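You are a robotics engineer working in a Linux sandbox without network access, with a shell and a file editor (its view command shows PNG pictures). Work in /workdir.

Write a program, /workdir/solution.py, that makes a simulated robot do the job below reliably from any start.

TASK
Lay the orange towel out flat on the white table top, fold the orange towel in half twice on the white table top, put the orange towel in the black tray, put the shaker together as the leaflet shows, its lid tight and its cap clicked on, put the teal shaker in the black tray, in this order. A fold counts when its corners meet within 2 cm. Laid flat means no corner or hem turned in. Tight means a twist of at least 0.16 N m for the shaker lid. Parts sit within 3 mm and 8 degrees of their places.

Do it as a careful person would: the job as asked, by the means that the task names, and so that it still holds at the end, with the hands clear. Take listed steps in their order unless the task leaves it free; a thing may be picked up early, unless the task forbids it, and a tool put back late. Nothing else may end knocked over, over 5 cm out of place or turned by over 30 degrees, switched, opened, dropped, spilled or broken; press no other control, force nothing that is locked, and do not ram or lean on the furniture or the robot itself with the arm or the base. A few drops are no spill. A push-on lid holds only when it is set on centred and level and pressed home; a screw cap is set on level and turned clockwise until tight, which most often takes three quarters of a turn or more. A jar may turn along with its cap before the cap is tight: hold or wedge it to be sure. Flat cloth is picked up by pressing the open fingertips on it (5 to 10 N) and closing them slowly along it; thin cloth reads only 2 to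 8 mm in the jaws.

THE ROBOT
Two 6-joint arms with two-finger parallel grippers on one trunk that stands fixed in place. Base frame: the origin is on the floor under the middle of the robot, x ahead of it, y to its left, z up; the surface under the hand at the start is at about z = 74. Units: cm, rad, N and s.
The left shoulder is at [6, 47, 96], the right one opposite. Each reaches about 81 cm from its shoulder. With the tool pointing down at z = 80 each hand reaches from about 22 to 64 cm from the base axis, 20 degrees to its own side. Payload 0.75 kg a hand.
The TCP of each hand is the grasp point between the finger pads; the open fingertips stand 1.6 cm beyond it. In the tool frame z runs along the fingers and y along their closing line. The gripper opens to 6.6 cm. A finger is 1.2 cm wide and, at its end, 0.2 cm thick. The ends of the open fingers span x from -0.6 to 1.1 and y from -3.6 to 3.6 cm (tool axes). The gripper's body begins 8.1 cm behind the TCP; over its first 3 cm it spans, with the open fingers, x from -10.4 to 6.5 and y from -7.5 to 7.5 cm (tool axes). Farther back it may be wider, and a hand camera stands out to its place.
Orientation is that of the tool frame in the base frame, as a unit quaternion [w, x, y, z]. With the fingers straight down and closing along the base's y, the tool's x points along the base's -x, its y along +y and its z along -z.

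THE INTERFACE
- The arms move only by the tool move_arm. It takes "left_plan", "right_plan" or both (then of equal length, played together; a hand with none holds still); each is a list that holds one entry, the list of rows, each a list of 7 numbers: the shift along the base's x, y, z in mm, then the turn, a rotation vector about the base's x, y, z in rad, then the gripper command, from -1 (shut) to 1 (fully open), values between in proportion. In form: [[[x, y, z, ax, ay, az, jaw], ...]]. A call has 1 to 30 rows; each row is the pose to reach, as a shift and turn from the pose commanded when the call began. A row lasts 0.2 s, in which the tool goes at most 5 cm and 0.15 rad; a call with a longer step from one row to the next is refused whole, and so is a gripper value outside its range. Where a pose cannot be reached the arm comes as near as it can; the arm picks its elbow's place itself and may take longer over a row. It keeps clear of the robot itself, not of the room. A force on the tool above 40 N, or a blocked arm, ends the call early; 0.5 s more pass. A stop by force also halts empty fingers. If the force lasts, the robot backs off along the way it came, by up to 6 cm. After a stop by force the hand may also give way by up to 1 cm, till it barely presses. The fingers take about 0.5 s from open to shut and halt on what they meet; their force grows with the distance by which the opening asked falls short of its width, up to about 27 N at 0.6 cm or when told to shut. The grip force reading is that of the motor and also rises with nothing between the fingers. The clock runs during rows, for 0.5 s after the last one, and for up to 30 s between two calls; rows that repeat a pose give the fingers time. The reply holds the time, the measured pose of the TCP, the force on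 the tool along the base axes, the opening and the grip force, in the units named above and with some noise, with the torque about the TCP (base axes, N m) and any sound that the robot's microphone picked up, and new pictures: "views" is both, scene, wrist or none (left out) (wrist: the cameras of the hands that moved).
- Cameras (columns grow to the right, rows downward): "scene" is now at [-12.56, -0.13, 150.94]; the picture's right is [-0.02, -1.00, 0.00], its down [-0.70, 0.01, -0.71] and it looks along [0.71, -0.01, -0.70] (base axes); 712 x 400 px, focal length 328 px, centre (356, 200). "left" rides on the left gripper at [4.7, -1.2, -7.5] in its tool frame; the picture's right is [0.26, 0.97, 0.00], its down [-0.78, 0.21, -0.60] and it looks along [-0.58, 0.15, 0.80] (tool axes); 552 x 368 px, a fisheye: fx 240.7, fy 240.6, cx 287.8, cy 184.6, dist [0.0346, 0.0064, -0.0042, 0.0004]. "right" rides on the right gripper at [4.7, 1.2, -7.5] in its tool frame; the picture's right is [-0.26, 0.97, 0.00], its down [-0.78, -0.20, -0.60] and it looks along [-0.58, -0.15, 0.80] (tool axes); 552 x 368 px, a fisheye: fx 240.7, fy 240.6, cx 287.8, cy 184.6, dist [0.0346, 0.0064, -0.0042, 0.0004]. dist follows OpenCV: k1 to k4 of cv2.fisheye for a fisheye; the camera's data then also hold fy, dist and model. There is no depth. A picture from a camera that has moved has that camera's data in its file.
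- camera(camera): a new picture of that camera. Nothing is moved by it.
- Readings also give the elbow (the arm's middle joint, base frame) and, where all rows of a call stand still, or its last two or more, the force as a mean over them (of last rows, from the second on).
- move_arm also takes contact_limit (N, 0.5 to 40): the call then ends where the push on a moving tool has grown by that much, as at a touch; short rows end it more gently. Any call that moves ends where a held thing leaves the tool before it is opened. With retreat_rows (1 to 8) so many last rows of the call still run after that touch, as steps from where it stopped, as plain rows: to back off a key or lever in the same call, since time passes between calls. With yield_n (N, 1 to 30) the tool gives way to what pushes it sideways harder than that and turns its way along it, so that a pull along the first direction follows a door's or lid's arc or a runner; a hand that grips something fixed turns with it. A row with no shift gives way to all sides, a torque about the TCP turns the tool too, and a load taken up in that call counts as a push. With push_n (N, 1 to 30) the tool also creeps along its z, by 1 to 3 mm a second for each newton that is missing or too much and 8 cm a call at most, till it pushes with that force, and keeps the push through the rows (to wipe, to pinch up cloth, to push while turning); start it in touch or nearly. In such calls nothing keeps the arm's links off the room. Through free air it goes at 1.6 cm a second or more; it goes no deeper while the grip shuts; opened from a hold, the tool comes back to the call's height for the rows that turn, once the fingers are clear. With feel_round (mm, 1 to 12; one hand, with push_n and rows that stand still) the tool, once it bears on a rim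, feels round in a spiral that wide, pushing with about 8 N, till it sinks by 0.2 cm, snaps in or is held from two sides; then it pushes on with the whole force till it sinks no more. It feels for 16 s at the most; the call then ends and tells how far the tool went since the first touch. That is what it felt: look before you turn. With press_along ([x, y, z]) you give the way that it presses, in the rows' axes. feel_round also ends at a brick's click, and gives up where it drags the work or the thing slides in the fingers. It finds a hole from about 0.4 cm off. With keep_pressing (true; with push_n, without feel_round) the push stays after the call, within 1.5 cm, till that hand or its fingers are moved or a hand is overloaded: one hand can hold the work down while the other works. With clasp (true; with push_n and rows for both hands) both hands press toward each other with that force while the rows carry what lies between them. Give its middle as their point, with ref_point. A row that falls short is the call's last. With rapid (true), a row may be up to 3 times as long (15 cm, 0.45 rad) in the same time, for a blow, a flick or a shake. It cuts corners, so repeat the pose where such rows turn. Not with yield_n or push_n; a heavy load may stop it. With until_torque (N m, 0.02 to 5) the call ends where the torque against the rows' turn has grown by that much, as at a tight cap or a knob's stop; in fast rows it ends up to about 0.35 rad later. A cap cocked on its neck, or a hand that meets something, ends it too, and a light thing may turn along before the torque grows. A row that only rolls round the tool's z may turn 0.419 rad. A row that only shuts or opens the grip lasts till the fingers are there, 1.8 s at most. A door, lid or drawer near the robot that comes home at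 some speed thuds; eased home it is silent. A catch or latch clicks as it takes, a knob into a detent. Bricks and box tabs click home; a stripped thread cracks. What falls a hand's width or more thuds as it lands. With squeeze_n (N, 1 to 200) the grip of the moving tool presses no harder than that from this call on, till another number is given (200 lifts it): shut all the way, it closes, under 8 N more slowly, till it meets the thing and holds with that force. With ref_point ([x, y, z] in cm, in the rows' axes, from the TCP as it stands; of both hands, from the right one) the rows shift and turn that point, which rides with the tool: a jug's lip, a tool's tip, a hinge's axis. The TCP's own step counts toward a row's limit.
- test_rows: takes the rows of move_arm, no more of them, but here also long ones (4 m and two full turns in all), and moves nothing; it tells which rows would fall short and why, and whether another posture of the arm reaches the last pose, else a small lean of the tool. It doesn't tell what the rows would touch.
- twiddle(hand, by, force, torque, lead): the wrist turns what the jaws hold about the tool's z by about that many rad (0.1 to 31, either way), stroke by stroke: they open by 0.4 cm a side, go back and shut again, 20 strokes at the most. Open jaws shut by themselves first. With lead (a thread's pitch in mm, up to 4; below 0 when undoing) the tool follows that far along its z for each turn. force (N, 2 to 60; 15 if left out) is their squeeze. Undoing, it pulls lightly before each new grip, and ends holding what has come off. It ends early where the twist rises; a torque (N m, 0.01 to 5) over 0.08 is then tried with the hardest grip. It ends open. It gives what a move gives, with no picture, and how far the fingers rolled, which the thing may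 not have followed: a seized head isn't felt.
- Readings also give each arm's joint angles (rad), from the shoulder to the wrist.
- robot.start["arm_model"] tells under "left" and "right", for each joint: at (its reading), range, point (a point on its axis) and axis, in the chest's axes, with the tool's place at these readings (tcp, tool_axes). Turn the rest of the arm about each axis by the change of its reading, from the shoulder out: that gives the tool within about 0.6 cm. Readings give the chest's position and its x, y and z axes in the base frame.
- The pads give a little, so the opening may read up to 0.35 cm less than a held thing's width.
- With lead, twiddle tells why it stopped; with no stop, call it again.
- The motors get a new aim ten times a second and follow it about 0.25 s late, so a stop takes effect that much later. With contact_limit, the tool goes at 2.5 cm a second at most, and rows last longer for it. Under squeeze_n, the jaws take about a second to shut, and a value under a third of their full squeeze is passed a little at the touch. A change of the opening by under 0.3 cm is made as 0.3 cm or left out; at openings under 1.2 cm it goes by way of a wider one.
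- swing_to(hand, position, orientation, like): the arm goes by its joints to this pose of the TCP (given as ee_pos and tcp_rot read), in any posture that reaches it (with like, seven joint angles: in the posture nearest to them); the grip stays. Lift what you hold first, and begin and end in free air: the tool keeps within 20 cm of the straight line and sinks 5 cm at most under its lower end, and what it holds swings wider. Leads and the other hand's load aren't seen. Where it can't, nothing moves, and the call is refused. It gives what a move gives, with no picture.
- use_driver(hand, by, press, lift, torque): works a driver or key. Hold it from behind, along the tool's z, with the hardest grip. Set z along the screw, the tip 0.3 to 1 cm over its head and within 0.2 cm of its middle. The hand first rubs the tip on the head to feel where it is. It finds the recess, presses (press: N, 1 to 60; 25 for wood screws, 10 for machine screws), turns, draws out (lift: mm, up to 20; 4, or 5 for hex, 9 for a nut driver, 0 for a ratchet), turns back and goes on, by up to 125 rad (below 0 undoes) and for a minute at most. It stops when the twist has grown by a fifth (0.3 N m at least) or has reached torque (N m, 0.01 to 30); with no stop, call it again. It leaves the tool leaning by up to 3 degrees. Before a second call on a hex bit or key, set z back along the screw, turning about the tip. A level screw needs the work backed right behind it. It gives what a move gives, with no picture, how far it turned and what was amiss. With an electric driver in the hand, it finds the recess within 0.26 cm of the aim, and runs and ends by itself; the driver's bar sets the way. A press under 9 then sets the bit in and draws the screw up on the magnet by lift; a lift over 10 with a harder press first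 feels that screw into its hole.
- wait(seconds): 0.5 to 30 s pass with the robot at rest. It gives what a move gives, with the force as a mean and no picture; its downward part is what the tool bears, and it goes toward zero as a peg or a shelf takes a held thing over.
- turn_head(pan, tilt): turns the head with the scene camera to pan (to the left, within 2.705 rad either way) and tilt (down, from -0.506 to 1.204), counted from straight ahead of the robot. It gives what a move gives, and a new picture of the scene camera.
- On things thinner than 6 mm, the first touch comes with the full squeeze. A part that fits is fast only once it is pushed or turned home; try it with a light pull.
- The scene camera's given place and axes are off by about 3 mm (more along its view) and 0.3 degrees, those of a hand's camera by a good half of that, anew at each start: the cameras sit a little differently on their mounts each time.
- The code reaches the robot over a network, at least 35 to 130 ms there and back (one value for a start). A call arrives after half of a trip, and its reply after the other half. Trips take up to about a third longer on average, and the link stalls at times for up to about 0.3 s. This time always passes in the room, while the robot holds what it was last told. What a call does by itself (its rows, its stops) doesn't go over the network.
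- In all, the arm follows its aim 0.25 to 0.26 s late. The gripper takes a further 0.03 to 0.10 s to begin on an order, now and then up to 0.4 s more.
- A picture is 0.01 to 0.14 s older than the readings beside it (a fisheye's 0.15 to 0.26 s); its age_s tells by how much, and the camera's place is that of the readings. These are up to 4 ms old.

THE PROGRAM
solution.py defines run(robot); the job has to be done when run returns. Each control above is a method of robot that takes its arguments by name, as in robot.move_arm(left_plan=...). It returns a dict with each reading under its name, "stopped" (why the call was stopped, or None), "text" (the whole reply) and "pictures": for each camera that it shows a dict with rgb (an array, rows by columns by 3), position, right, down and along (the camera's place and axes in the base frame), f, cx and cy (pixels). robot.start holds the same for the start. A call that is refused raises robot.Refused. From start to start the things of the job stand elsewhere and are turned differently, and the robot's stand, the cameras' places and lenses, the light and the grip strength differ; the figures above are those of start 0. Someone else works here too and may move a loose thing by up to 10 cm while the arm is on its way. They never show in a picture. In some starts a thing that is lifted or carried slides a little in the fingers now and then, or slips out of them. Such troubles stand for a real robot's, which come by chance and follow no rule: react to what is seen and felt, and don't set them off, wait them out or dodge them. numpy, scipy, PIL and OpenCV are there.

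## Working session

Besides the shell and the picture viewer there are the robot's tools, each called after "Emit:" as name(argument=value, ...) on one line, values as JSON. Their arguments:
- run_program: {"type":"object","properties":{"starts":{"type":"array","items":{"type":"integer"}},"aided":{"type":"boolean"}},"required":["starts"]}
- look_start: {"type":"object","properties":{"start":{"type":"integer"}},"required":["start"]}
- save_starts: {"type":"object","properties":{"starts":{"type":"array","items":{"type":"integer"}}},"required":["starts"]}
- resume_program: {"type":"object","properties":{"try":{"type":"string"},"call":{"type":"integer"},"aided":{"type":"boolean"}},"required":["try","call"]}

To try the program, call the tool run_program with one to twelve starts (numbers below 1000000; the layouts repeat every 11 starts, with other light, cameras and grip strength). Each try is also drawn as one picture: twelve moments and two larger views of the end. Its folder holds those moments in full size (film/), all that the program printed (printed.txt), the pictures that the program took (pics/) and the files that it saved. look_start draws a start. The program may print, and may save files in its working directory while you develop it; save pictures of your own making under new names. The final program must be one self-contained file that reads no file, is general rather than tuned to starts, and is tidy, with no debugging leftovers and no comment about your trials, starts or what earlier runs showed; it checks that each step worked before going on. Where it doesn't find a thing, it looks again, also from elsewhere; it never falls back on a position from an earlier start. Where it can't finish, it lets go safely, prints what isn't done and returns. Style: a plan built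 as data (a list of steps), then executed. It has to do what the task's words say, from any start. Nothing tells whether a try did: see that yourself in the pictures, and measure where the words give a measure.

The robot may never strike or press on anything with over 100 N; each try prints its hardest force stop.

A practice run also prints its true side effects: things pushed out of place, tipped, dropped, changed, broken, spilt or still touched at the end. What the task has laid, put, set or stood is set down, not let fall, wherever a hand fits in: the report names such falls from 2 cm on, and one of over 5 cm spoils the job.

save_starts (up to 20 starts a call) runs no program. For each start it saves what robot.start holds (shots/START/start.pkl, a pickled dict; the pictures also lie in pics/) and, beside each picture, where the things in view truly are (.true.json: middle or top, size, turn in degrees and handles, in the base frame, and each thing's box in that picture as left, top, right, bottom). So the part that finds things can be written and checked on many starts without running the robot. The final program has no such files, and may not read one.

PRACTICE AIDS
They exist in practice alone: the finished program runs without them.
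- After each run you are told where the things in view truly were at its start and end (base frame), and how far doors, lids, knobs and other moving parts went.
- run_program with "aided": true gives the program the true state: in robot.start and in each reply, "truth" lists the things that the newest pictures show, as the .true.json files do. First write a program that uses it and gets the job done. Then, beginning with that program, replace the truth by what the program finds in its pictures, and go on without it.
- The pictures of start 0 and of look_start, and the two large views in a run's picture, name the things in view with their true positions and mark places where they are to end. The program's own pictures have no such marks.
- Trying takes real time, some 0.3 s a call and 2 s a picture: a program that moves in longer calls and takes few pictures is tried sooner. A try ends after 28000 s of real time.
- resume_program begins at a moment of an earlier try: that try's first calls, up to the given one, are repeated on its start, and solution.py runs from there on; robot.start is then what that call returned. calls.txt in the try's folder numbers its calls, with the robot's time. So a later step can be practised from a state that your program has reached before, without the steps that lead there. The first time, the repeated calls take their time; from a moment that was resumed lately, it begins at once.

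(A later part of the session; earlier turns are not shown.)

```bash
cd /workdir && cat src/f_towel.py; sed -n 1,260p src/g_cloth.py
```

```text
# ---------------------------------------------------------------- seeing the towel

CLOTH = 0.45              # the thickness of the towel
WORK = Grid((22, 80), (-62, 42), 0.2)


class Corner:
    """A square corner of the towel's outline, with the two hems that leave it."""

    def __init__(self, point, hems, flaw):
        self.point, self.hems, self.flaw = point, hems, flaw
        self.inward = unit(hems[0] + hems[1])


def line_through(points):
    middle = points.mean(0)
    way = np.linalg.eigh((points - middle).T @ (points - middle))[1][:, -1]
    return middle, way, float(np.sqrt((np.cross(points - middle, way) ** 2).sum(1).mean()))


def crossing(a, a_way, b, b_way):
    return a + a_way * np.cross(b - a, b_way)[2] / np.cross(a_way, b_way)[2]


class Outline:
    """The towel's silhouette in one view, as if it all lay at one height."""

    def __init__(self, bench, view, grid=WORK, height=CLOTH):
        labels, z = labelled(view), TABLE + height
        self.grid = grid
        orange = (grid.seen(view, labels == ORANGE, z) > 0.5).astype(np.uint8)
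        warmth = cv2.GaussianBlur(grid.seen(view, view.rgb @ [1.0, 0.0, -1.0], z), (0, 0), 1.0)
        warmer = 2 * warmth > cv2.dilate(warmth, disc(5)) + cv2.erode(warmth, disc(5))
        self.cells = ndimage.binary_fill_holes(largest(
            cv2.erode(orange, disc(1)) | cv2.dilate(orange, disc(2)) & warmer))
        self.area = self.cells.sum() * grid.step ** 2
        self.points, self.true = np.zeros((0, 3)), np.zeros(0, bool)
        if self.area > 10:
            cells = self.cells.astype(np.uint8)
            self.points = grid.place(cv2.findContours(cells, cv2.RETR_EXTERNAL, cv2.CHAIN_APPROX_NONE)[0][0][:, 0])
            on_table, on_tray = (grid.seen(view, cv2.erode(np.isin(labels, hiding, invert=True).astype(np.uint8), disc(3)), z)
                                 for hiding in ((BLACK, TEAL, HIDDEN), (TEAL, HIDDEN)))
            in_sight = np.where(bench.off_tray(grid.points) < 1.5, on_tray, on_table)
            self.true = grid.value(np.pad(in_sight[2:-2, 2:-2], 2), self.points) > 0.9

    def corners(self, hem=4.5):
        """The square corners whose two hems run straight over open table."""
        count, span = len(self.points), int(hem / self.grid.step / 1.1)
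        if count < 4 * span:
            return []
        before, after = (unit(np.roll(self.points, k, 0) - self.points) for k in (span, -span))
        sharp = (before * after).sum(1) - 9 * (np.cross(before, after)[:, 2] > 0)
        found = []
        for k in np.nonzero((sharp == ndimage.maximum_filter1d(sharp, span, mode="wrap")) & (sharp > -0.6))[0]:
            stretches = [(k + way * np.arange(span // 5, span)) % count for way in (-1, 1)]
            if min(self.true[s].mean() for s in stretches) < 0.6:
                continue
            (a, a_way, a_rough), (b, b_way, b_rough) = (line_through(self.points[s[self.true[s]]]) for s in stretches)
            if abs(a_way @ b_way) > 0.55:
                continue
            point = crossing(a, a_way, b, b_way)
            hems = unit([a - point, b - point])
            blunt = np.linalg.norm(self.points - point, axis=1).min()
            flaw = 1.5 * abs(hems[0] @ hems[1]) + 3 * max(a_rough, b_rough) + 0.7 * blunt
            if all(norm(point - other.point) > 2 for other in found):
                found.append(Corner(point, hems, flaw))
        return found

    def tip(self, way, near=None):
        """The spot of the outline that sticks out farthest this way, taken as a corner; None if none is seen."""
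        points = self.points[self.true]
        if near is not None:
            points = points[np.linalg.norm(points - near, axis=1) < 7]
        if len(points) < 10:
            return None
        point = points[np.argmax(points @ way)]
        square = [corner for corner in self.corners() if norm(corner.point - point) < 2 and corner.flaw < 1.2]
        if square:
            return square[0]
        cloth = self.grid.points[self.cells]
        inward = bearing((cloth[np.linalg.norm(cloth - point, axis=1) < 5] - point).mean(0))
        return Corner(point, [heading(inward - 45), heading(inward + 45)], 2.0)

    def edge(self, point, way):
        """Where the outline ends this way, on the line through this point; None if that is not seen."""
        points = self.points[self.true] - at(point, TABLE)
        along = points @ way
        along = along[(abs(np.cross(points, way)[:, 2]) < 1.2) & (abs(along) < 4)]
        return at(point, TABLE) + np.percentile(along, 80) * way if len(along) > 4 else None

    def rectangle(self):
        """The four-sided figure that fits the outline, near left corner first, then clockwise from above."""
        if self.area < 100:
            return None
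        box = self.grid.place(cv2.boxPoints(cv2.minAreaRect(cv2.findNonZero(self.cells.astype(np.uint8)))))
        middle = box.mean(0)
        box = np.array(sorted(box, key=lambda p: -(bearing(p - middle) - 179) % 360))
        points = self.points[self.true]
        for band in (2.0, 0.8):
            lines = []
            for a, b in zip(box, np.roll(box, -1, 0)):
                along, off = (points - a) @ unit(b - a), abs(np.cross(points - a, unit(b - a))[:, 2])
                near = points[(off < band) & (along > 1) & (along < norm(b - a) - 1)]
                lines.append(line_through(near)[:2] if len(near) > 15 else (a, unit(b - a)))
            box = np.array([crossing(*lines[k - 1], *lines[k]) for k in range(4)])
        return box

    def four_corners(self):
        """The corners of that figure as the outline itself shows them; None where it shows no square one."""
        box, corners = self.rectangle(), self.corners()
        return [min((corner for corner in corners if norm(corner.point - point) < 4 and corner.flaw < 1.2),
                    key=lambda corner: corner.flaw, default=None) for point in box] if box is not None else [None] * 4

    def box(self):
        """The places of the four corners, or None unless all are seen."""
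        corners = self.four_corners()
        return np.array([corner.point for corner in corners]) if all(corners) else None


def hanging(scene, point, facing):
    """The towel where it hangs in the upright plane through this point: spots, which are cloth, their brightness."""
    across, up = np.meshgrid(np.arange(-24, 24, 0.2), np.arange(TABLE - point[2] - 4, 0, 0.2))
    spots = point + across[..., None] * np.cross(UP, facing) + up[..., None] * UP
    pixels = scene.project(spots)
    cloth = scene.sample(largest(labelled(scene) == ORANGE).astype(np.float32), pixels) > 0.5
    return spots, cloth, np.log(scene.sample(scene.rgb[..., 0].astype(np.float32), pixels) + 1)


def front_flap(scene, middle):
    """To which side (+1 left, -1 right) the front one of the two flaps under the taut diagonal hangs.

    The front flap's hem runs on as a line beyond the notch between the two tips.
    """
    _, cloth, light = hanging(scene, middle, heading(0))
    low = np.where(cloth.any(0), cloth.argmax(0), len(cloth))
    half = len(low) // 2
    tips = np.array([np.argmin(low[:half]), half + np.argmin(low[half:])])
    notch = tips[0] + np.argmax(low[tips[0]:tips[1] + 1])
    if low[notch] - low[tips].max() < 10:
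        return 1 if np.argmin(low) > half else -1
    rise, run = np.gradient(cv2.GaussianBlur(light, (0, 0), 1.0))
    inside = cv2.erode(cloth.astype(np.uint8), disc(4))

    def line(way, offset):
        (dx, dy, _), steps = heading(way), np.arange(8, 45)
        cells = [low[notch] + steps * dy + offset * dx, notch + steps * dx - offset * dy]
        return abs(ndimage.map_coordinates((rise * dx - run * dy) * inside, cells, order=1).mean())

    strengths = [max(line(bearing([notch - tip, low[notch] - low[tip]]) + off, offset)
                     for off in range(-12, 13, 2) for offset in range(-3, 4)) for tip in tips]
    return 1 if strengths[1] > strengths[0] else -1


# ---------------------------------------------------------------- handling the towel

# So many layers are pinched at an edge: from this opening, so far in, with this pin, and these rolls at first and last.
EDGE_PINCHES = {1: (3.6, 2.0, 1.1, 8.0, 8.0), 2: (4.8, 3.0, 1.5, 10.0, 18.0), 3: (5.0, 2.5, 1.5, 15.0, 20.0),
                4: (6.5, 4.8, 2.3, 15.0, 30.0)}


class Pinch:
    """How a hand takes hold of cloth: where its fingertips meet, and from which opening.

    At an edge one finger rests on the cloth. The hand shifts by `pin` as it closes, so that this
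    finger stays put, and it rolls, so that the other one sweeps along the table and under all layers.
    """

    def __init__(self, spot, R, opening, pin, rolls=(0.0, 0.0), layers=1):
        self.spot, self.R, self.opening, self.pin, self.rolls, self.layers = spot, R, opening, pin, rolls, layers

    def pose(self, up=0.0, share=0.0):
        """The hand with its fingertips so far above what they touch, and closed by this share."""
        opening = (1 - share) * self.opening
        R = turn(np.cross(self.pin, UP), np.interp(share, (0, 0.6), self.rolls)) @ self.R
        p = self.spot - (1 - share) * self.pin - R @ TIPS
        stack = max(0.8 * CLOTH * (self.layers - 1 + (self.layers == 3)) - opening * abs(R[2, 1]), 0.0)
        return p + (TABLE + stack + up - lowest_tip(p, R, opening)) * UP, R

    def fits(self, bench, arm):
        points = hand_points(*self.pose(), self.opening)
        off_tray = bench.off_tray(points[points[:, 2] < TABLE + 3])
        return (bench.room(points).min() > 0.5 and (off_tray.min() > 0.6 or off_tray.max() < -1.8)
                and all(arm.reaches(*self.pose(*stage), 0.6) for stage in ((-0.6, 0.6), (-0.6, 0), (7, 0), (2.5, 1))))


def corner_pinches(bench, arm, corner):
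    """The ways for this hand to take the corner, each with its cost; the hand keeps off the leaflet at the back."""
    outward, zone = arm.outward(corner.point), bench.zone()
    for off in range(-180, 180, 15) if norm((corner.point - arm.kin.shoulder)[:2]) < 72 else ():
        yaw = bearing(corner.inward) + off
        swing = abs(wrap(yaw - outward))
        closing = heading(yaw + 90) * np.sign(heading(yaw + 90) @ corner.inward)
        edgewise = min(1.0, 1.42 * closing @ corner.inward)
        for lean in range(0, 37 if swing < 40 else 13, 4) if swing < 150 else ():
            pinch = Pinch(corner.point + (1.8 + 0.7 * edgewise) * corner.inward,
                          tool(yaw, lean, yaw + 180 * (swing > 90)), 5.5 - 1.9 * edgewise, 1.2 * edgewise * closing)
            points = hand_points(*pinch.pose(), pinch.opening) - zone
            overhang = max((points[:, 0] - 0.3 * points[:, 2]).max() - TOWEL[1] - 2.5, 0)
            yield (0.01 * lean + 0.001 * (swing + abs(off)) + 0.3 * (off % 45 > 0) + 0.3 * edgewise + 0.1 * overhang,
                   pinch)


def corner_pinch(bench, arm, corner):
    """The best way for this hand to take the corner; None if there is none."""
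    options = sorted(corner_pinches(bench, arm, corner), key=lambda option: option[0])
    return next((pinch for _, pinch in options if pinch.fits(bench, arm)), None)


def edge_pinch(bench, arm, edge, inward, along, layers=1, rolling=(1.0, 0.5, 0.0)):
    """A pinch across the edge at this spot, the hand leant `along` it as the reach asks; None if there is none."""
    opening, inset, pin, *rolls = EDGE_PINCHES[layers]
    pinches = (Pinch(edge + inset * inward, tool(bearing(along), lean), opening, pin * inward, share * np.array(rolls), layers)
               for share in rolling for lean in range(0, 31, 3))
    return next((pinch for pinch in pinches if pinch.fits(bench, arm)), None)


def hem_pinch(bench, arm, corner, inward, **options):
    """A pinch across the long hem, just beside this hand's corner of it; None if there is none."""
    along = np.cross(UP, inward) * -arm.sign * np.sign(inward[0])
    return edge_pinch(bench, arm, corner.point + ASIDE * along, inward, along, **options)


def has_cloth(arm):
    return 0.1 < arm.opening < 3.0


def pinch_up(job, pinches):
    """Press the open fingertips on the cloth, close them slowly and lift."""
    rig = job.rig
    for arm, pinch in pinches.items():
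        rig.move(arm, *pinch.pose(1.5), opening=pinch.opening)
    rig.follow({arm: [pinch.pose(1.5)] for arm, pinch in pinches.items()})
    rig.follow({arm: [pinch.pose(-0.6)] for arm, pinch in pinches.items()}, speed=2, free=False)
    for _ in range(3):
        shut = min(1 - arm.opening / pinch.opening for arm, pinch in pinches.items())
        shares = np.minimum(1, np.arange(max(shut, 0) + 0.1, 1.25, 0.1))
        if rig.send({arm: (arm.aims([(*pinch.pose(-0.6, share), None) for share in shares]),
                           [jaw_for(pinch.opening * (1 - share)) for share in shares])
                     for arm, pinch in pinches.items()}, free=False, squeeze_n=200):
            break
    rig.follow({arm: [(arm.p + 2.5 * UP, arm.R)] for arm in pinches}, speed=5)


def take(job, corners, pinch_at, layers=1):
    """Pinch the towel at these corners, {arm: corner}, aiming anew from close by; give the corners as seen there.

    A hand that misses tries again.
    """
    def pinches(outlines):
        options = {arm: corners[arm] and pinch_at(arm, corners[arm], outline) for arm, outline in outlines.items()}
        if not all(options.values()):
            raise Trouble("a corner of the towel cannot be got at")
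        return options

    corners, empty = dict(corners), list(corners)
    for _ in range(3):
        for arm, pinch in pinches(dict.fromkeys(empty)).items():
            job.bench.go(arm, *pinch.pose(6.0), opening=FULL_OPENING)
        outlines = {arm: Outline(job.bench, job.rig.look(arm), Grid.around(corners[arm].point, 12), layers * CLOTH)
                    for arm in empty}
        corners.update({arm: outline.tip(-corners[arm].inward, corners[arm].point) for arm, outline in outlines.items()})
        pinch_up(job, pinches(outlines))
        for arm in empty:
            job.twists[arm] = wrap(bearing(-arm.R[:, 0]) - bearing(corners[arm].inward))
        empty = [arm for arm in empty if not has_cloth(arm)]
        if not empty:
            return corners
    raise Trouble("a corner of the towel was missed")


def take_corners(job, corners):
    take(job, corners, lambda arm, corner, _: corner_pinch(job.bench, arm, corner))


def take_hem(job, corners, inward, **options):
    corners = take(job, corners, lambda arm, corner, _: hem_pinch(job.bench, arm, corner, inward, **options))
    job.twists = {arm: -45 * arm.sign for arm in corners}
    return corners


def open_on_cloth(job, arms, opening, onward):
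    """Open slowly, the lower finger keeping its height."""
    shares = np.arange(1, 7) / 6
    job.rig.send({arm: (arm.aims([(arm.p + share * (opening / 2 * abs(arm.R[2, 1]) * UP + 0.5 * onward), arm.R, None)
                                  for share in shares]), [jaw_for(share * opening) for share in shares])
                  for arm in arms})


def let_go(job, arms, onward=np.zeros(3)):
    """Open, slip out from under the hem and rise."""
    open_on_cloth(job, arms, 4.5, onward)
    job.rig.follow({arm: [arm.reaching(arm.tips + out * onward + up * UP, arm.R) for out, up in ((2.0, 1), (2.5, 6))]
                    for arm in arms}, speed=4)


def tow(job, routes, speed=8.0):
    """Move hands that hold cloth."""
    if not job.rig.follow(routes, speed=speed) or not all(has_cloth(arm) for arm in routes):
        raise Trouble("the towel slipped from the fingers")


def survey(job, height=CLOTH):
    """The towel's outline with the free hands out of the picture."""
    job.bench.park()
    return Outline(job.bench, job.rig.scene(), WORK, height)


# ---------------------------------------------------------------- spreading the towel

def zone_point(bench, x, y, z):
    """A point counted from the middle of the near edge of the towel's stretch."""
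    return bench.zone() + [x, TOWEL[0] / 2 + y, z]


def true_corners(outline, flaw=1.2):
    return sorted((corner for corner in outline.corners() if corner.flaw < flaw), key=lambda corner: corner.flaw)


def trail(job, arm):
    """Hang the towel from one hand and trail its lowest point, always a corner, onto the table; give that."""
    side = arm.sign
    hang, way = at((job.bench.zone()[0] + 7, -13 * side), TABLE), heading(70 * side)

    def over(along, up):
        return arm.touching(hang + along * way + up * UP)

    first = at(arm.tips + 4 * side * heading(90), max(arm.tips[2] + 12, TABLE + 14))
    tow(job, {arm: [arm.touching(first), over(22, 46), over(12, 57), over(0, 57)]}, speed=11)
    job.rig.call("wait", seconds=1.5)
    spots, cloth, _ = hanging(job.rig.scene(), arm.tips, heading(bearing(hang)))
    length = np.clip(arm.tips[2] - spots[cloth][:, 2].min(initial=arm.tips[2]), 30, 52)
    tow(job, {arm: [over(0, length + 1), over(12, length - 4), over(32, length - 19)]})
    return Outline(job.bench, job.rig.scene()).tip(-way)


def tow_abreast(job, places, span, way, speed=8.0):
    """Move both hands through (x, z, lean), each turned as its corner will lie: the cloth between (0) or beyond (1)."""
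    routes = {arm: [] for arm in job.rig.arms}
    for arm, (x, z, *lean) in itertools.product(routes, places):
        point = zone_point(job.bench, x, arm.sign * span / 2, z)
        swing = wrap(job.twists[arm] - arm.sign * (90 - 45 * way) - arm.outward(point))
        routes[arm].append(arm.touching(point, arm.outward(point) + np.clip(swing, -150, 150), *lean))
    tow(job, routes, speed)


def stretch(job, way):
    """Lift the towel with both hands and part them until it is taut; give how far apart they then are."""
    left, right = job.rig.arms
    tow(job, {arm: [(arm.p + max(TABLE + 9 - arm.tips[2], 0) * UP, arm.R)] for arm in job.rig.arms})
    apart = norm((left.tips - right.tips)[:2])
    for span in (26.0, 29.0, 32.0, 35.0, 37.5, 39.5, 41.0, 42.5, 44.0, 46.5, 49.0, 51.0, 52.5):
        if span > min(apart - 3, 37):
            tow_abreast(job, [(18, 31.5)], span, way)
            apart = norm(left.tips - right.tips)
            if apart < span - 0.9:
                break
    return apart


def lay_tips(job):
    """Trail the two corners that hang from the taut diagonal onto the table, the nearer one on top.

    That corner ends a long hem from the farther hand, so the other hand lets go to take it.
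    """
    left, right = job.rig.arms
    middle, span = (left.tips + right.tips) / 2, norm(left.tips - right.tips) - 0.5
    job.rig.call("wait", seconds=1.5)
    arm = left if front_flap(job.rig.scene(), middle) > 0 else right
    tow_abreast(job, [(-3.0, 30.0)], span, 0)
    job.rig.call("wait", seconds=1.0)
    tow_abreast(job, [(-2.5, 25.0), (7.0, 20.5), (20.0, 13.5)], span, 0)
    tow(job, {arm: [arm.touching(zone_point(job.bench, 27.0, 18.0 * arm.sign, 2.5), -90 * arm.sign)]}, speed=6)
    let_go(job, [arm])
    return {arm: survey(job).tip(heading(180 - 25 * arm.sign))}


def lay(job, lean):
    """Draw the held hem taut, touch the lower one down and draw the held one on over it, toward the robot."""
    span = stretch(job, 1) - 0.3
    if not TOWEL[0] - 9 < span < TOWEL[0] + 1:
        raise Trouble("the hands do not hold a long hem")
    inside = max((TOWEL[0] - span) / 2, 1.0)
    length, end = TOWEL[1] - inside, inside - 0.8 + 0.04 * lean
    touch = end + length + 3.0
    tow_abreast(job, [(touch + 4, length + 4)], span, 1, speed=7)
    job.rig.call("wait", seconds=1.5)
    tow_abreast(job, [(touch + 4, length + 2), (touch - 9, length - 4), (end + 4, 2.8, lean), (end, 1.0, lean)], span, 1)
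    let_go(job, job.rig.arms, heading(180) * (lean > 0))


def hold_diagonal(job, outline):
    """Get two opposite corners into the hands and draw the towel taut between them."""
    rig, bench = job.rig, job.bench
    corners = true_corners(outline, 2.0) + [outline.tip(heading(way)) for way in range(0, 360, 30)]
    options = sorted(((corner.flaw + cost + 0.3 * (arm is rig.left), arm, corner, pinch) for arm in rig.arms
                      for corner in corners if corner for cost, pinch in corner_pinches(bench, arm, corner)),
                     key=lambda option: option[0])
    arm, corner = next(((arm, corner) for _, arm, corner, pinch in options if pinch.fits(bench, arm)), (None, None))
    if arm is None:
        raise Trouble("no edge of the towel can be got at")
    take_corners(job, {arm: corner})
    for _ in range(3):
        other = rig.other(arm)
        take_corners(job, {other: trail(job, arm)})
        if stretch(job, 0) > np.hypot(*TOWEL) - 4.5:
            return
        tow_abreast(job, [(14, 31.5)], 24, 0)
        rig.grip([arm], 4.5, rows=6)
        bench.park(arm)
        arm = other
    raise Trouble("no opposite corners of the towel came to hand")
```

```bash
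cd /workdir && sed -n 260,530p src/g_cloth.py; cat src/i_plan.py
```

```text
    raise Trouble("no opposite corners of the towel came to hand")


def clean_hems(job, outline):
    """The long hems that can be taken as the towel lies, the near one first: (corners, the way inward)."""
    corners = outline.four_corners()
    for a, b, way in ((corners[0], corners[3], 1), (corners[1], corners[2], -1)):
        if a and b and TOWEL[0] - 2.1 < norm(a.point - b.point) < TOWEL[0] + 1.2 and a.point[1] > b.point[1] + 35:
            ends, inward = dict(zip(job.rig.arms, (a, b))), way * np.cross(unit(a.point - b.point), UP)
            if all(hem_pinch(job.bench, arm, corner, inward) for arm, corner in ends.items()):
                yield ends, inward


def spread(job):
    """Get the ends of a long hem into the hands and lay the towel down from them."""
    outline, relaid = survey(job), job.relaid
    box, hem = outline.rectangle(), next(clean_hems(job, outline), None)
    job.relaid += 1
    if relaid < 3 and hem and outline.area > 900:
        take_hem(job, *hem)
    elif relaid < 1 and measures(box, (13.0, 19.0), (41.0, 48.0)):       # folded once: upright hands take the upper layer
        take_hem(job, dict(zip(job.rig.arms, corners_of(box)[::3])), axes_of(box)[0], rolling=[0.0])
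    else:
        job.relaid = 0
        hold_diagonal(job, outline)
        take_corners(job, lay_tips(job))
    lay(job, 25 if job.relaid else 0)


def corners_of(box):
    return [Corner(point, unit([box[k - 1] - point, box[k - 3] - point]), 0.0) for k, point in enumerate(box)]


def sides(box):
    return np.linalg.norm(box - np.roll(box, -1, 0), axis=1)


def axes_of(box):
    """The ways ahead and to the left along the towel."""
    across = unit(box[0] + box[1] - box[2] - box[3])
    return np.cross(across, UP), across


def measures(box, depth, length):
    """Whether there is an oblong, and its sides lie within these limits."""
    return box is not None and all(low < side < high for side, (low, high) in zip(sides(box), [depth, length] * 2))


def is_flat(job):
    outline = survey(job)
    box = outline.box()
    return (measures(box, (28.0, 30.5), (42.9, 45.8)) and outline.area > 1250
            and job.bench.off_zone(box).max() < 3.5 and job.bench.inset_at(box).min() > 0.5)


def drop_cloth(job):
    """Lower whatever cloth the hands hold onto the table and let it go."""
    arms = [arm for arm in job.rig.arms if has_cloth(arm)]
    high = [arm for arm in arms if arm.tips[2] > TABLE + 6]
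    if high:
        job.rig.follow({arm: [arm.touching(zone_point(job.bench, x, 12 * arm.sign * (len(arms) - 1), z))
                              for x, z in ((22, min(arm.tips[2] - TABLE, 25)), (6, 3))] for arm in high}, speed=8)
    if arms:
        let_go(job, arms)


# ---------------------------------------------------------------- folding the towel

SKEW = 1.0                # the first fold's upper layer lies this far left, as the second fold takes up less of it
ASIDE = 1.5
SIDE = 6.6
SPREAD1, PULL2, DRIFT2, GOAL2 = 0.4, 12.15, -0.7, 26.5
SLACK = {1: 0.3, 2: 1.7}
MODE3='across'


class Flap:
    """The part of the towel that a hand turns over onto a corner."""

    def __init__(self, arm, corner, onward, inward, aside, half, layers, leans):
        self.arm, self.corner, self.layers = arm, corner, layers
        self.onward, self.inward = onward, inward       # the way the flap goes, and along its hem from the corner
        self.aside, self.half = aside, half             # from the corner to the fingers, and to the fold
        self.leans = leans                              # of the hand: over the fold, halfway down, at the end
        self.radius = half - 5.4 + 0.4 * layers         # from the fold to the fingertips, too short at first

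    def pose(self, along, up, lean):
        point = self.corner + self.aside * self.inward + (along - self.half) * self.onward + up * UP
        return self.arm.touching(point, bearing(self.inward), lean, bearing(-self.onward))

    def swung(self, angle, lean):
        return self.pose(*self.radius * heading(angle)[:2], lean)

    def rising(self):
        arc = ((155, 0.0), (130, 0.0), (110, 0.5), (90, 1.0))[self.layers - 1:]
        return [self.swung(angle, share * self.leans[0]) for angle, share in arc]

    def halfway(self):
        return [self.swung(48, self.leans[1])]

    def falling(self):
        slack = SLACK[self.layers]
        return [self.swung(24, (self.leans[1] + self.leans[2]) / 2 if self.layers == 1 else 0.8 * self.leans[2]),
                self.pose(self.radius + min(slack, 1.4 * self.layers - 1.3), 0.6 + 0.8 * self.layers, self.leans[2]),
                self.pose(self.radius + slack, 0.6 + 0.8 * self.layers, self.leans[2])]

    def smoothing(self):
        """The open hand goes on, and its rear finger strokes the curled end down."""
        up = 0.1 + 1.3 * self.layers
        return [self.pose(max(self.half - 1.0, self.radius + SLACK[self.layers] + 0.7), up + 0.7, 0.5 * self.leans[2]),
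                self.pose(self.half + 1.0, up, 0), self.pose(self.half + 2.4, up, 0), self.pose(self.half + 2.6, 7.0, 0)]

    def excess(self, bench, view):
        """Find the corner anew, and tell by how much the part that lies still exceeds a half; None if that is not seen."""
        grid = Grid.around(self.corner - 0.5 * self.half * self.onward, 0.5 * self.half + 9)
        corner = Outline(bench, view, grid, self.layers * CLOTH).tip(unit(self.onward - self.inward), self.corner)
        fold = Outline(bench, view, grid, 2 * self.layers * CLOTH).tip(unit(-self.onward - 0.5 * self.inward),
                                                                       self.corner - self.half * self.onward)
        if corner is None or fold is None:
            return None
        self.corner = corner.point
        return (corner.point - fold.point) @ self.onward - self.half


def lay_flaps(job, flaps):
    tow(job, {flap.arm: flap.falling() for flap in flaps}, speed=5)
    open_on_cloth(job, [flap.arm for flap in flaps], 3.0 + 0.5 * flaps[0].layers, flaps[0].onward)
    job.rig.follow({flap.arm: flap.smoothing() for flap in flaps}, speed=4)


def seen_box(job, layers):
    outline = survey(job, layers * CLOTH)
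    box = outline.box() if layers == 1 else outline.rectangle()
    if box is None:
        raise Trouble("the towel's corners are not to be made out")
    return box


def fold_lengthwise(job):
    """Both hands take the far corners and lay them on the near ones."""
    rig, box = job.rig, seen_box(job, 1)
    ahead, across = axes_of(box)
    job.relaid = 0
    taken = take_hem(job, dict(zip(rig.arms, corners_of(box)[1:3])), -ahead)
    outline, flaps = Outline(job.bench, rig.scene()), []
    for arm, point in zip(rig.arms, box[::3]):
        corner, inward = outline.tip(unit(arm.sign * across - ahead), point), -arm.sign * across
        aside = (arm.tips - taken[arm].point) @ inward - arm.sign * SKEW - SPREAD1
        flaps.append(Flap(arm, corner.point if corner else point, -ahead, inward, aside, 14.5, 1, (0, 14, 28)))
    tow(job, {flap.arm: flap.rising() for flap in flaps}, speed=6)
    for flap in flaps:
        flap.radius = 8.7 + np.clip(flap.excess(job.bench, rig.look(flap.arm)) or 2.5, 1.3, 4.2)
    for _ in range(4):
        tow(job, {flap.arm: flap.halfway() for flap in flaps}, speed=5)
        excesses = [flap.excess(job.bench, rig.look(flap.arm)) or 0.0 for flap in flaps]
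        if max(excesses) < 0.45:
            break
        for flap, excess in zip(flaps, excesses):
            flap.radius = min(flap.radius + np.clip(1.2 * excess, 0.5, 1.5) * (excess > 0.45), 13.4)
    lay_flaps(job, flaps)


def is_strip(job):
    return measures(survey(job, 2 * CLOTH).rectangle(), (13.4, 15.3), (42.5, 46.3))


def take_end(job, corner, ahead, inward, side, layers):
    """Pinch all layers of an end of the folded towel, so far from its near corner; give that corner as seen there."""
    def pinch_at(arm, corner, outline):
        middle = corner.point + side * ahead
        edge = outline and outline.edge(middle, -inward)
        return edge_pinch(job.bench, arm, middle if edge is None else edge, inward, ahead, layers)

    arm = job.rig.right
    corner = take(job, {arm: corner}, pinch_at, layers)[arm]
    if layers != 3 and arm.opening < (0.38 if layers == 2 else 1.0):
        raise Trouble("not all layers of the towel came to hand")
    return corner


def fold_crosswise(job):
    """The right hand takes the strip's end, draws the other end well within its reach, and lays the one on the other."""
    rig, arm, box = job.rig, job.rig.right, seen_box(job, 2)
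    ahead, across = axes_of(box)
    taken = take_end(job, corners_of(box)[3], ahead, across, SIDE, 2)
    start, aside = at(arm.tips, TABLE), (arm.tips - taken.point) @ ahead + DRIFT2
    goal = max(job.bench.tray_edge(TOWEL[1] / 2) + GOAL2, -7.0)
    tow(job, {arm: [arm.touching(start - back * across + up * UP, bearing(ahead))
                    for back, up in ((1, 6), (7, 10), (start[1] - goal + 35.3, 12))]}, speed=6)
    corner = Outline(job.bench, rig.scene(), WORK, 2 * CLOTH).tip(
        unit(across - ahead), box[0] + (goal - box[0][1]) * across)
    if corner is None:
        raise Trouble("the left end of the towel is not to be seen")
    flap = Flap(arm, corner.point, across, ahead, aside, 22.0, 2, (55, 55, 18))
    tow(job, {arm: flap.rising()}, speed=6)
    flap.radius = PULL2 + np.clip(flap.excess(job.bench, rig.scene()) or 5.3, 3.8, 6.8)
    tow(job, {arm: flap.halfway()}, speed=5)
    flap.excess(job.bench, rig.scene())
    lay_flaps(job, [flap])


def is_folded(job):
    return measures(survey(job, 3 * CLOTH).rectangle(), (13.4, 16.3), (20.5, 23.5))


def trailing(start, way, goal, goal_way, lead=12.0):
    """Places and headings for a hand that trails the folded towel round a bend."""
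    first, last = start - lead * way, goal - lead * goal_way
    knots = np.array([first, first + 13 * way, last - 7 * goal_way, last])
    t = np.linspace(0, 1, 11)[:, None]
    ways = unit(np.hstack([(1 - t) ** 2, 2 * t * (1 - t), t ** 2]) @ np.diff(knots, axis=0))
    return np.hstack([(1 - t) ** 3, 3 * t * (1 - t) ** 2, 3 * t ** 2 * (1 - t), t ** 3]) @ knots + lead * ways, ways


def stow_towel(job):
    """Trail the folded towel by its last fold over the tray's rim, so that its layers stay as they lie."""
    rig, bench, arm, box = job.rig, job.bench, job.rig.right, seen_box(job, 3)
    bench.follow_tray(rig.scene())
    ahead, across = axes_of(box)
    take_end(job, corners_of(box)[3], ahead, across, 7.3, 3)
    bench.follow_tray(rig.scene())
    (middle, along), start = bench.tray, at(arm.tips, TABLE)
    if MODE3 == 'turn':
        goal, way, last = middle + 10.5 * heading(along), heading(along), 2.8
    else:
        now = (start - middle) @ heading(along)
        goal, way, last = middle + (-5.5 + 0.2 * max(-5.5 - now, 0)) * heading(along) + 9.0 * heading(along - 90), heading(along - 90), 4.2
    points, ways = trailing(start + 1.5 * across, -across, goal, way)
    heights = np.minimum(7.5, last + 2.2 * np.arange(len(points))[::-1])
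    poses = [arm.touching(point + up * UP, bearing(way) + 90, 20, bearing(-way)) for point, way, up in zip(points, ways, heights)]
    for part in (poses[:4], poses[4:8], poses[8:]):
        tow(job, {arm: part}, speed=5)
    let_go(job, [arm], 0.7 * way)


def hang_towel(job):
    rig, bench, arm, box = job.rig, job.bench, job.rig.right, seen_box(job, 3)
    bench.follow_tray(rig.scene())
    ahead, across = axes_of(box)
    take_end(job, corners_of(box)[0], ahead, -across, 3.8, 4)
    start = at(arm.tips, TABLE)
    tow(job, {arm: [arm.touching(start - over * across + up * UP, bearing(ahead))
                    for over, up in ((1.5, 8), (7, 17), (14, 27))]}, speed=6)

    def over_tray(places, speed):
        middle, along = bench.tray
        end = middle - (TRAY[0] / 2 - 7.5) * heading(along) + 1.5 * heading(along - 90)
        tow(job, {arm: [arm.touching(end + out * heading(along) + up * UP, along + 90, lean, arm.outward(end))
                        for out, up, lean in places]}, speed)

    bench.follow_tray(rig.scene())
    over_tray([(22, 27, 0)], 8)
    rig.call("wait", seconds=1.5)
    over_tray([(22, 23, 0), (15, 18, 10), (5, 9.5, 25), (0, 5.0, 25), (0, 2.6, 25)], 6)
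    let_go(job, [arm], -0.7 * heading(bench.tray[1]))


def towel_in_tray(job):
    job.bench.park()
    scene = job.rig.scene()
    job.bench.follow_tray(scene)
    outline = Outline(job.bench, scene, WORK, TRAY_FLOOR + 3 * CLOTH)
    return 270 < outline.area < 420 and job.bench.off_tray(outline.points).max() < 0


# ---------------------------------------------------------------- the plan

class Job:
    """The robot, the bench, and how far the work has got."""

    def __init__(self, robot):
        self.rig = Rig(robot)
        self.bench = Bench(self.rig)
        self.twists = {}          # arm: how far its hand is turned against the corner that it holds
        self.relaid = 0           # how often in a row the towel was laid anew from a hem
        self.held = None          # the part in the left hand, its foot and its axes in the tool frame
        self.fitted = []
        self.mouth = None         # the bottle's mouth in the frame of the right hand, which holds it
        self.eye = None           # the bearing that the ring's eye is to have
        self.empty = None         # how bright the empty bottle's floor looks
        self.screwed = 0.0        # how far the lid has been turned
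        self.twist = 0.0          # the twist that it took in the end

    def loose(self):
        return [part for part in PARTS if part not in self.fitted]


def parts_found(job):
    find_loose(job)
    return all(part in job.bench.places for part in PARTS)


def has_room(job):
    return parts_found(job) and not in_the_way(job.bench, PARTS, 0.6)


def drop_part(job):
    """Stand the part that the left hand still holds on the table, and open that hand."""
    rig, arm = job.rig, job.rig.left
    if job.held and holds(arm, job.held[0]):
        set_aside(job)
    job.held = None
    rig.grip([arm], FULL_OPENING, rows=4)
    job.bench.rise(arm)


# A step is tried until its check holds, and `tidy` frees the hands after a try that broke off.
# If a failed try has also undone the step before, the work goes back to the step numbered `back`.
Step = collections.namedtuple("Step", "name do check tidy tries back", defaults=(4, None))


def fitting(part):
    return Step(f"put the {part.name} in its place", functools.partial(fit, part=part),
                functools.partial(sits, part=part), drop_part)


PLAN = [
    Step("find the table, the tray and the parts", calibrate, parts_found, drop_part, 2),
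    Step("clear a stretch of the table", make_room, has_room, drop_part, 12),
    Step("lay the towel out flat", spread, is_flat, drop_cloth, 20),
    Step("fold the towel lengthwise", fold_lengthwise, is_strip, drop_cloth, 8, back=1),
    Step("fold the towel crosswise", fold_crosswise, is_folded, drop_cloth, 6, back=1),
    Step("put the towel in the tray", stow_towel, towel_in_tray, drop_cloth, 4, back=1),
    Step("stand the bottle within reach of both hands", stand_bottle, at_site, drop_part),
    fitting(BALL),
    fitting(RING),
    fitting(STRAINER),
    fitting(LID),
    Step("screw the lid tight", screw_lid, lid_is_tight, drop_part, 3),
    fitting(CAP),
    Step("put the shaker in the tray", stow_shaker, shaker_in_tray, drop_shaker, 3),
]


def attempt(job, *actions):
    """Do these in turn; give what the last one tells, or None if one of them breaks off."""
    try:
        return [action(job) for action in actions][-1]
    except Trouble as trouble:
        print(f"trouble: {trouble}")
        return None


def execute(job, plan, index=0):
    """Work through the plan; give the steps that are not done."""
    tried = collections.Counter()
    while index < len(plan) and tried[index] < plan[index].tries:
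        step = plan[index]
        tried[index] += 1
        if attempt(job, step.do, step.check):
            print(f"done: {step.name}")
            index += 1
        else:
            attempt(job, step.tidy)
            if step.back is not None and not attempt(job, plan[index - 1].check):
                index = step.back
    return plan[index:]


def clear_hands(job):
    if has_bottle(job):
        release_bottle(job)
    job.bench.park(*job.rig.arms)


def run(robot):
    job = Job(robot)
    left_over = execute(job, PLAN)
    attempt(job, clear_hands)
    for step in left_over:
        print(f"not done: {step.name}")
```

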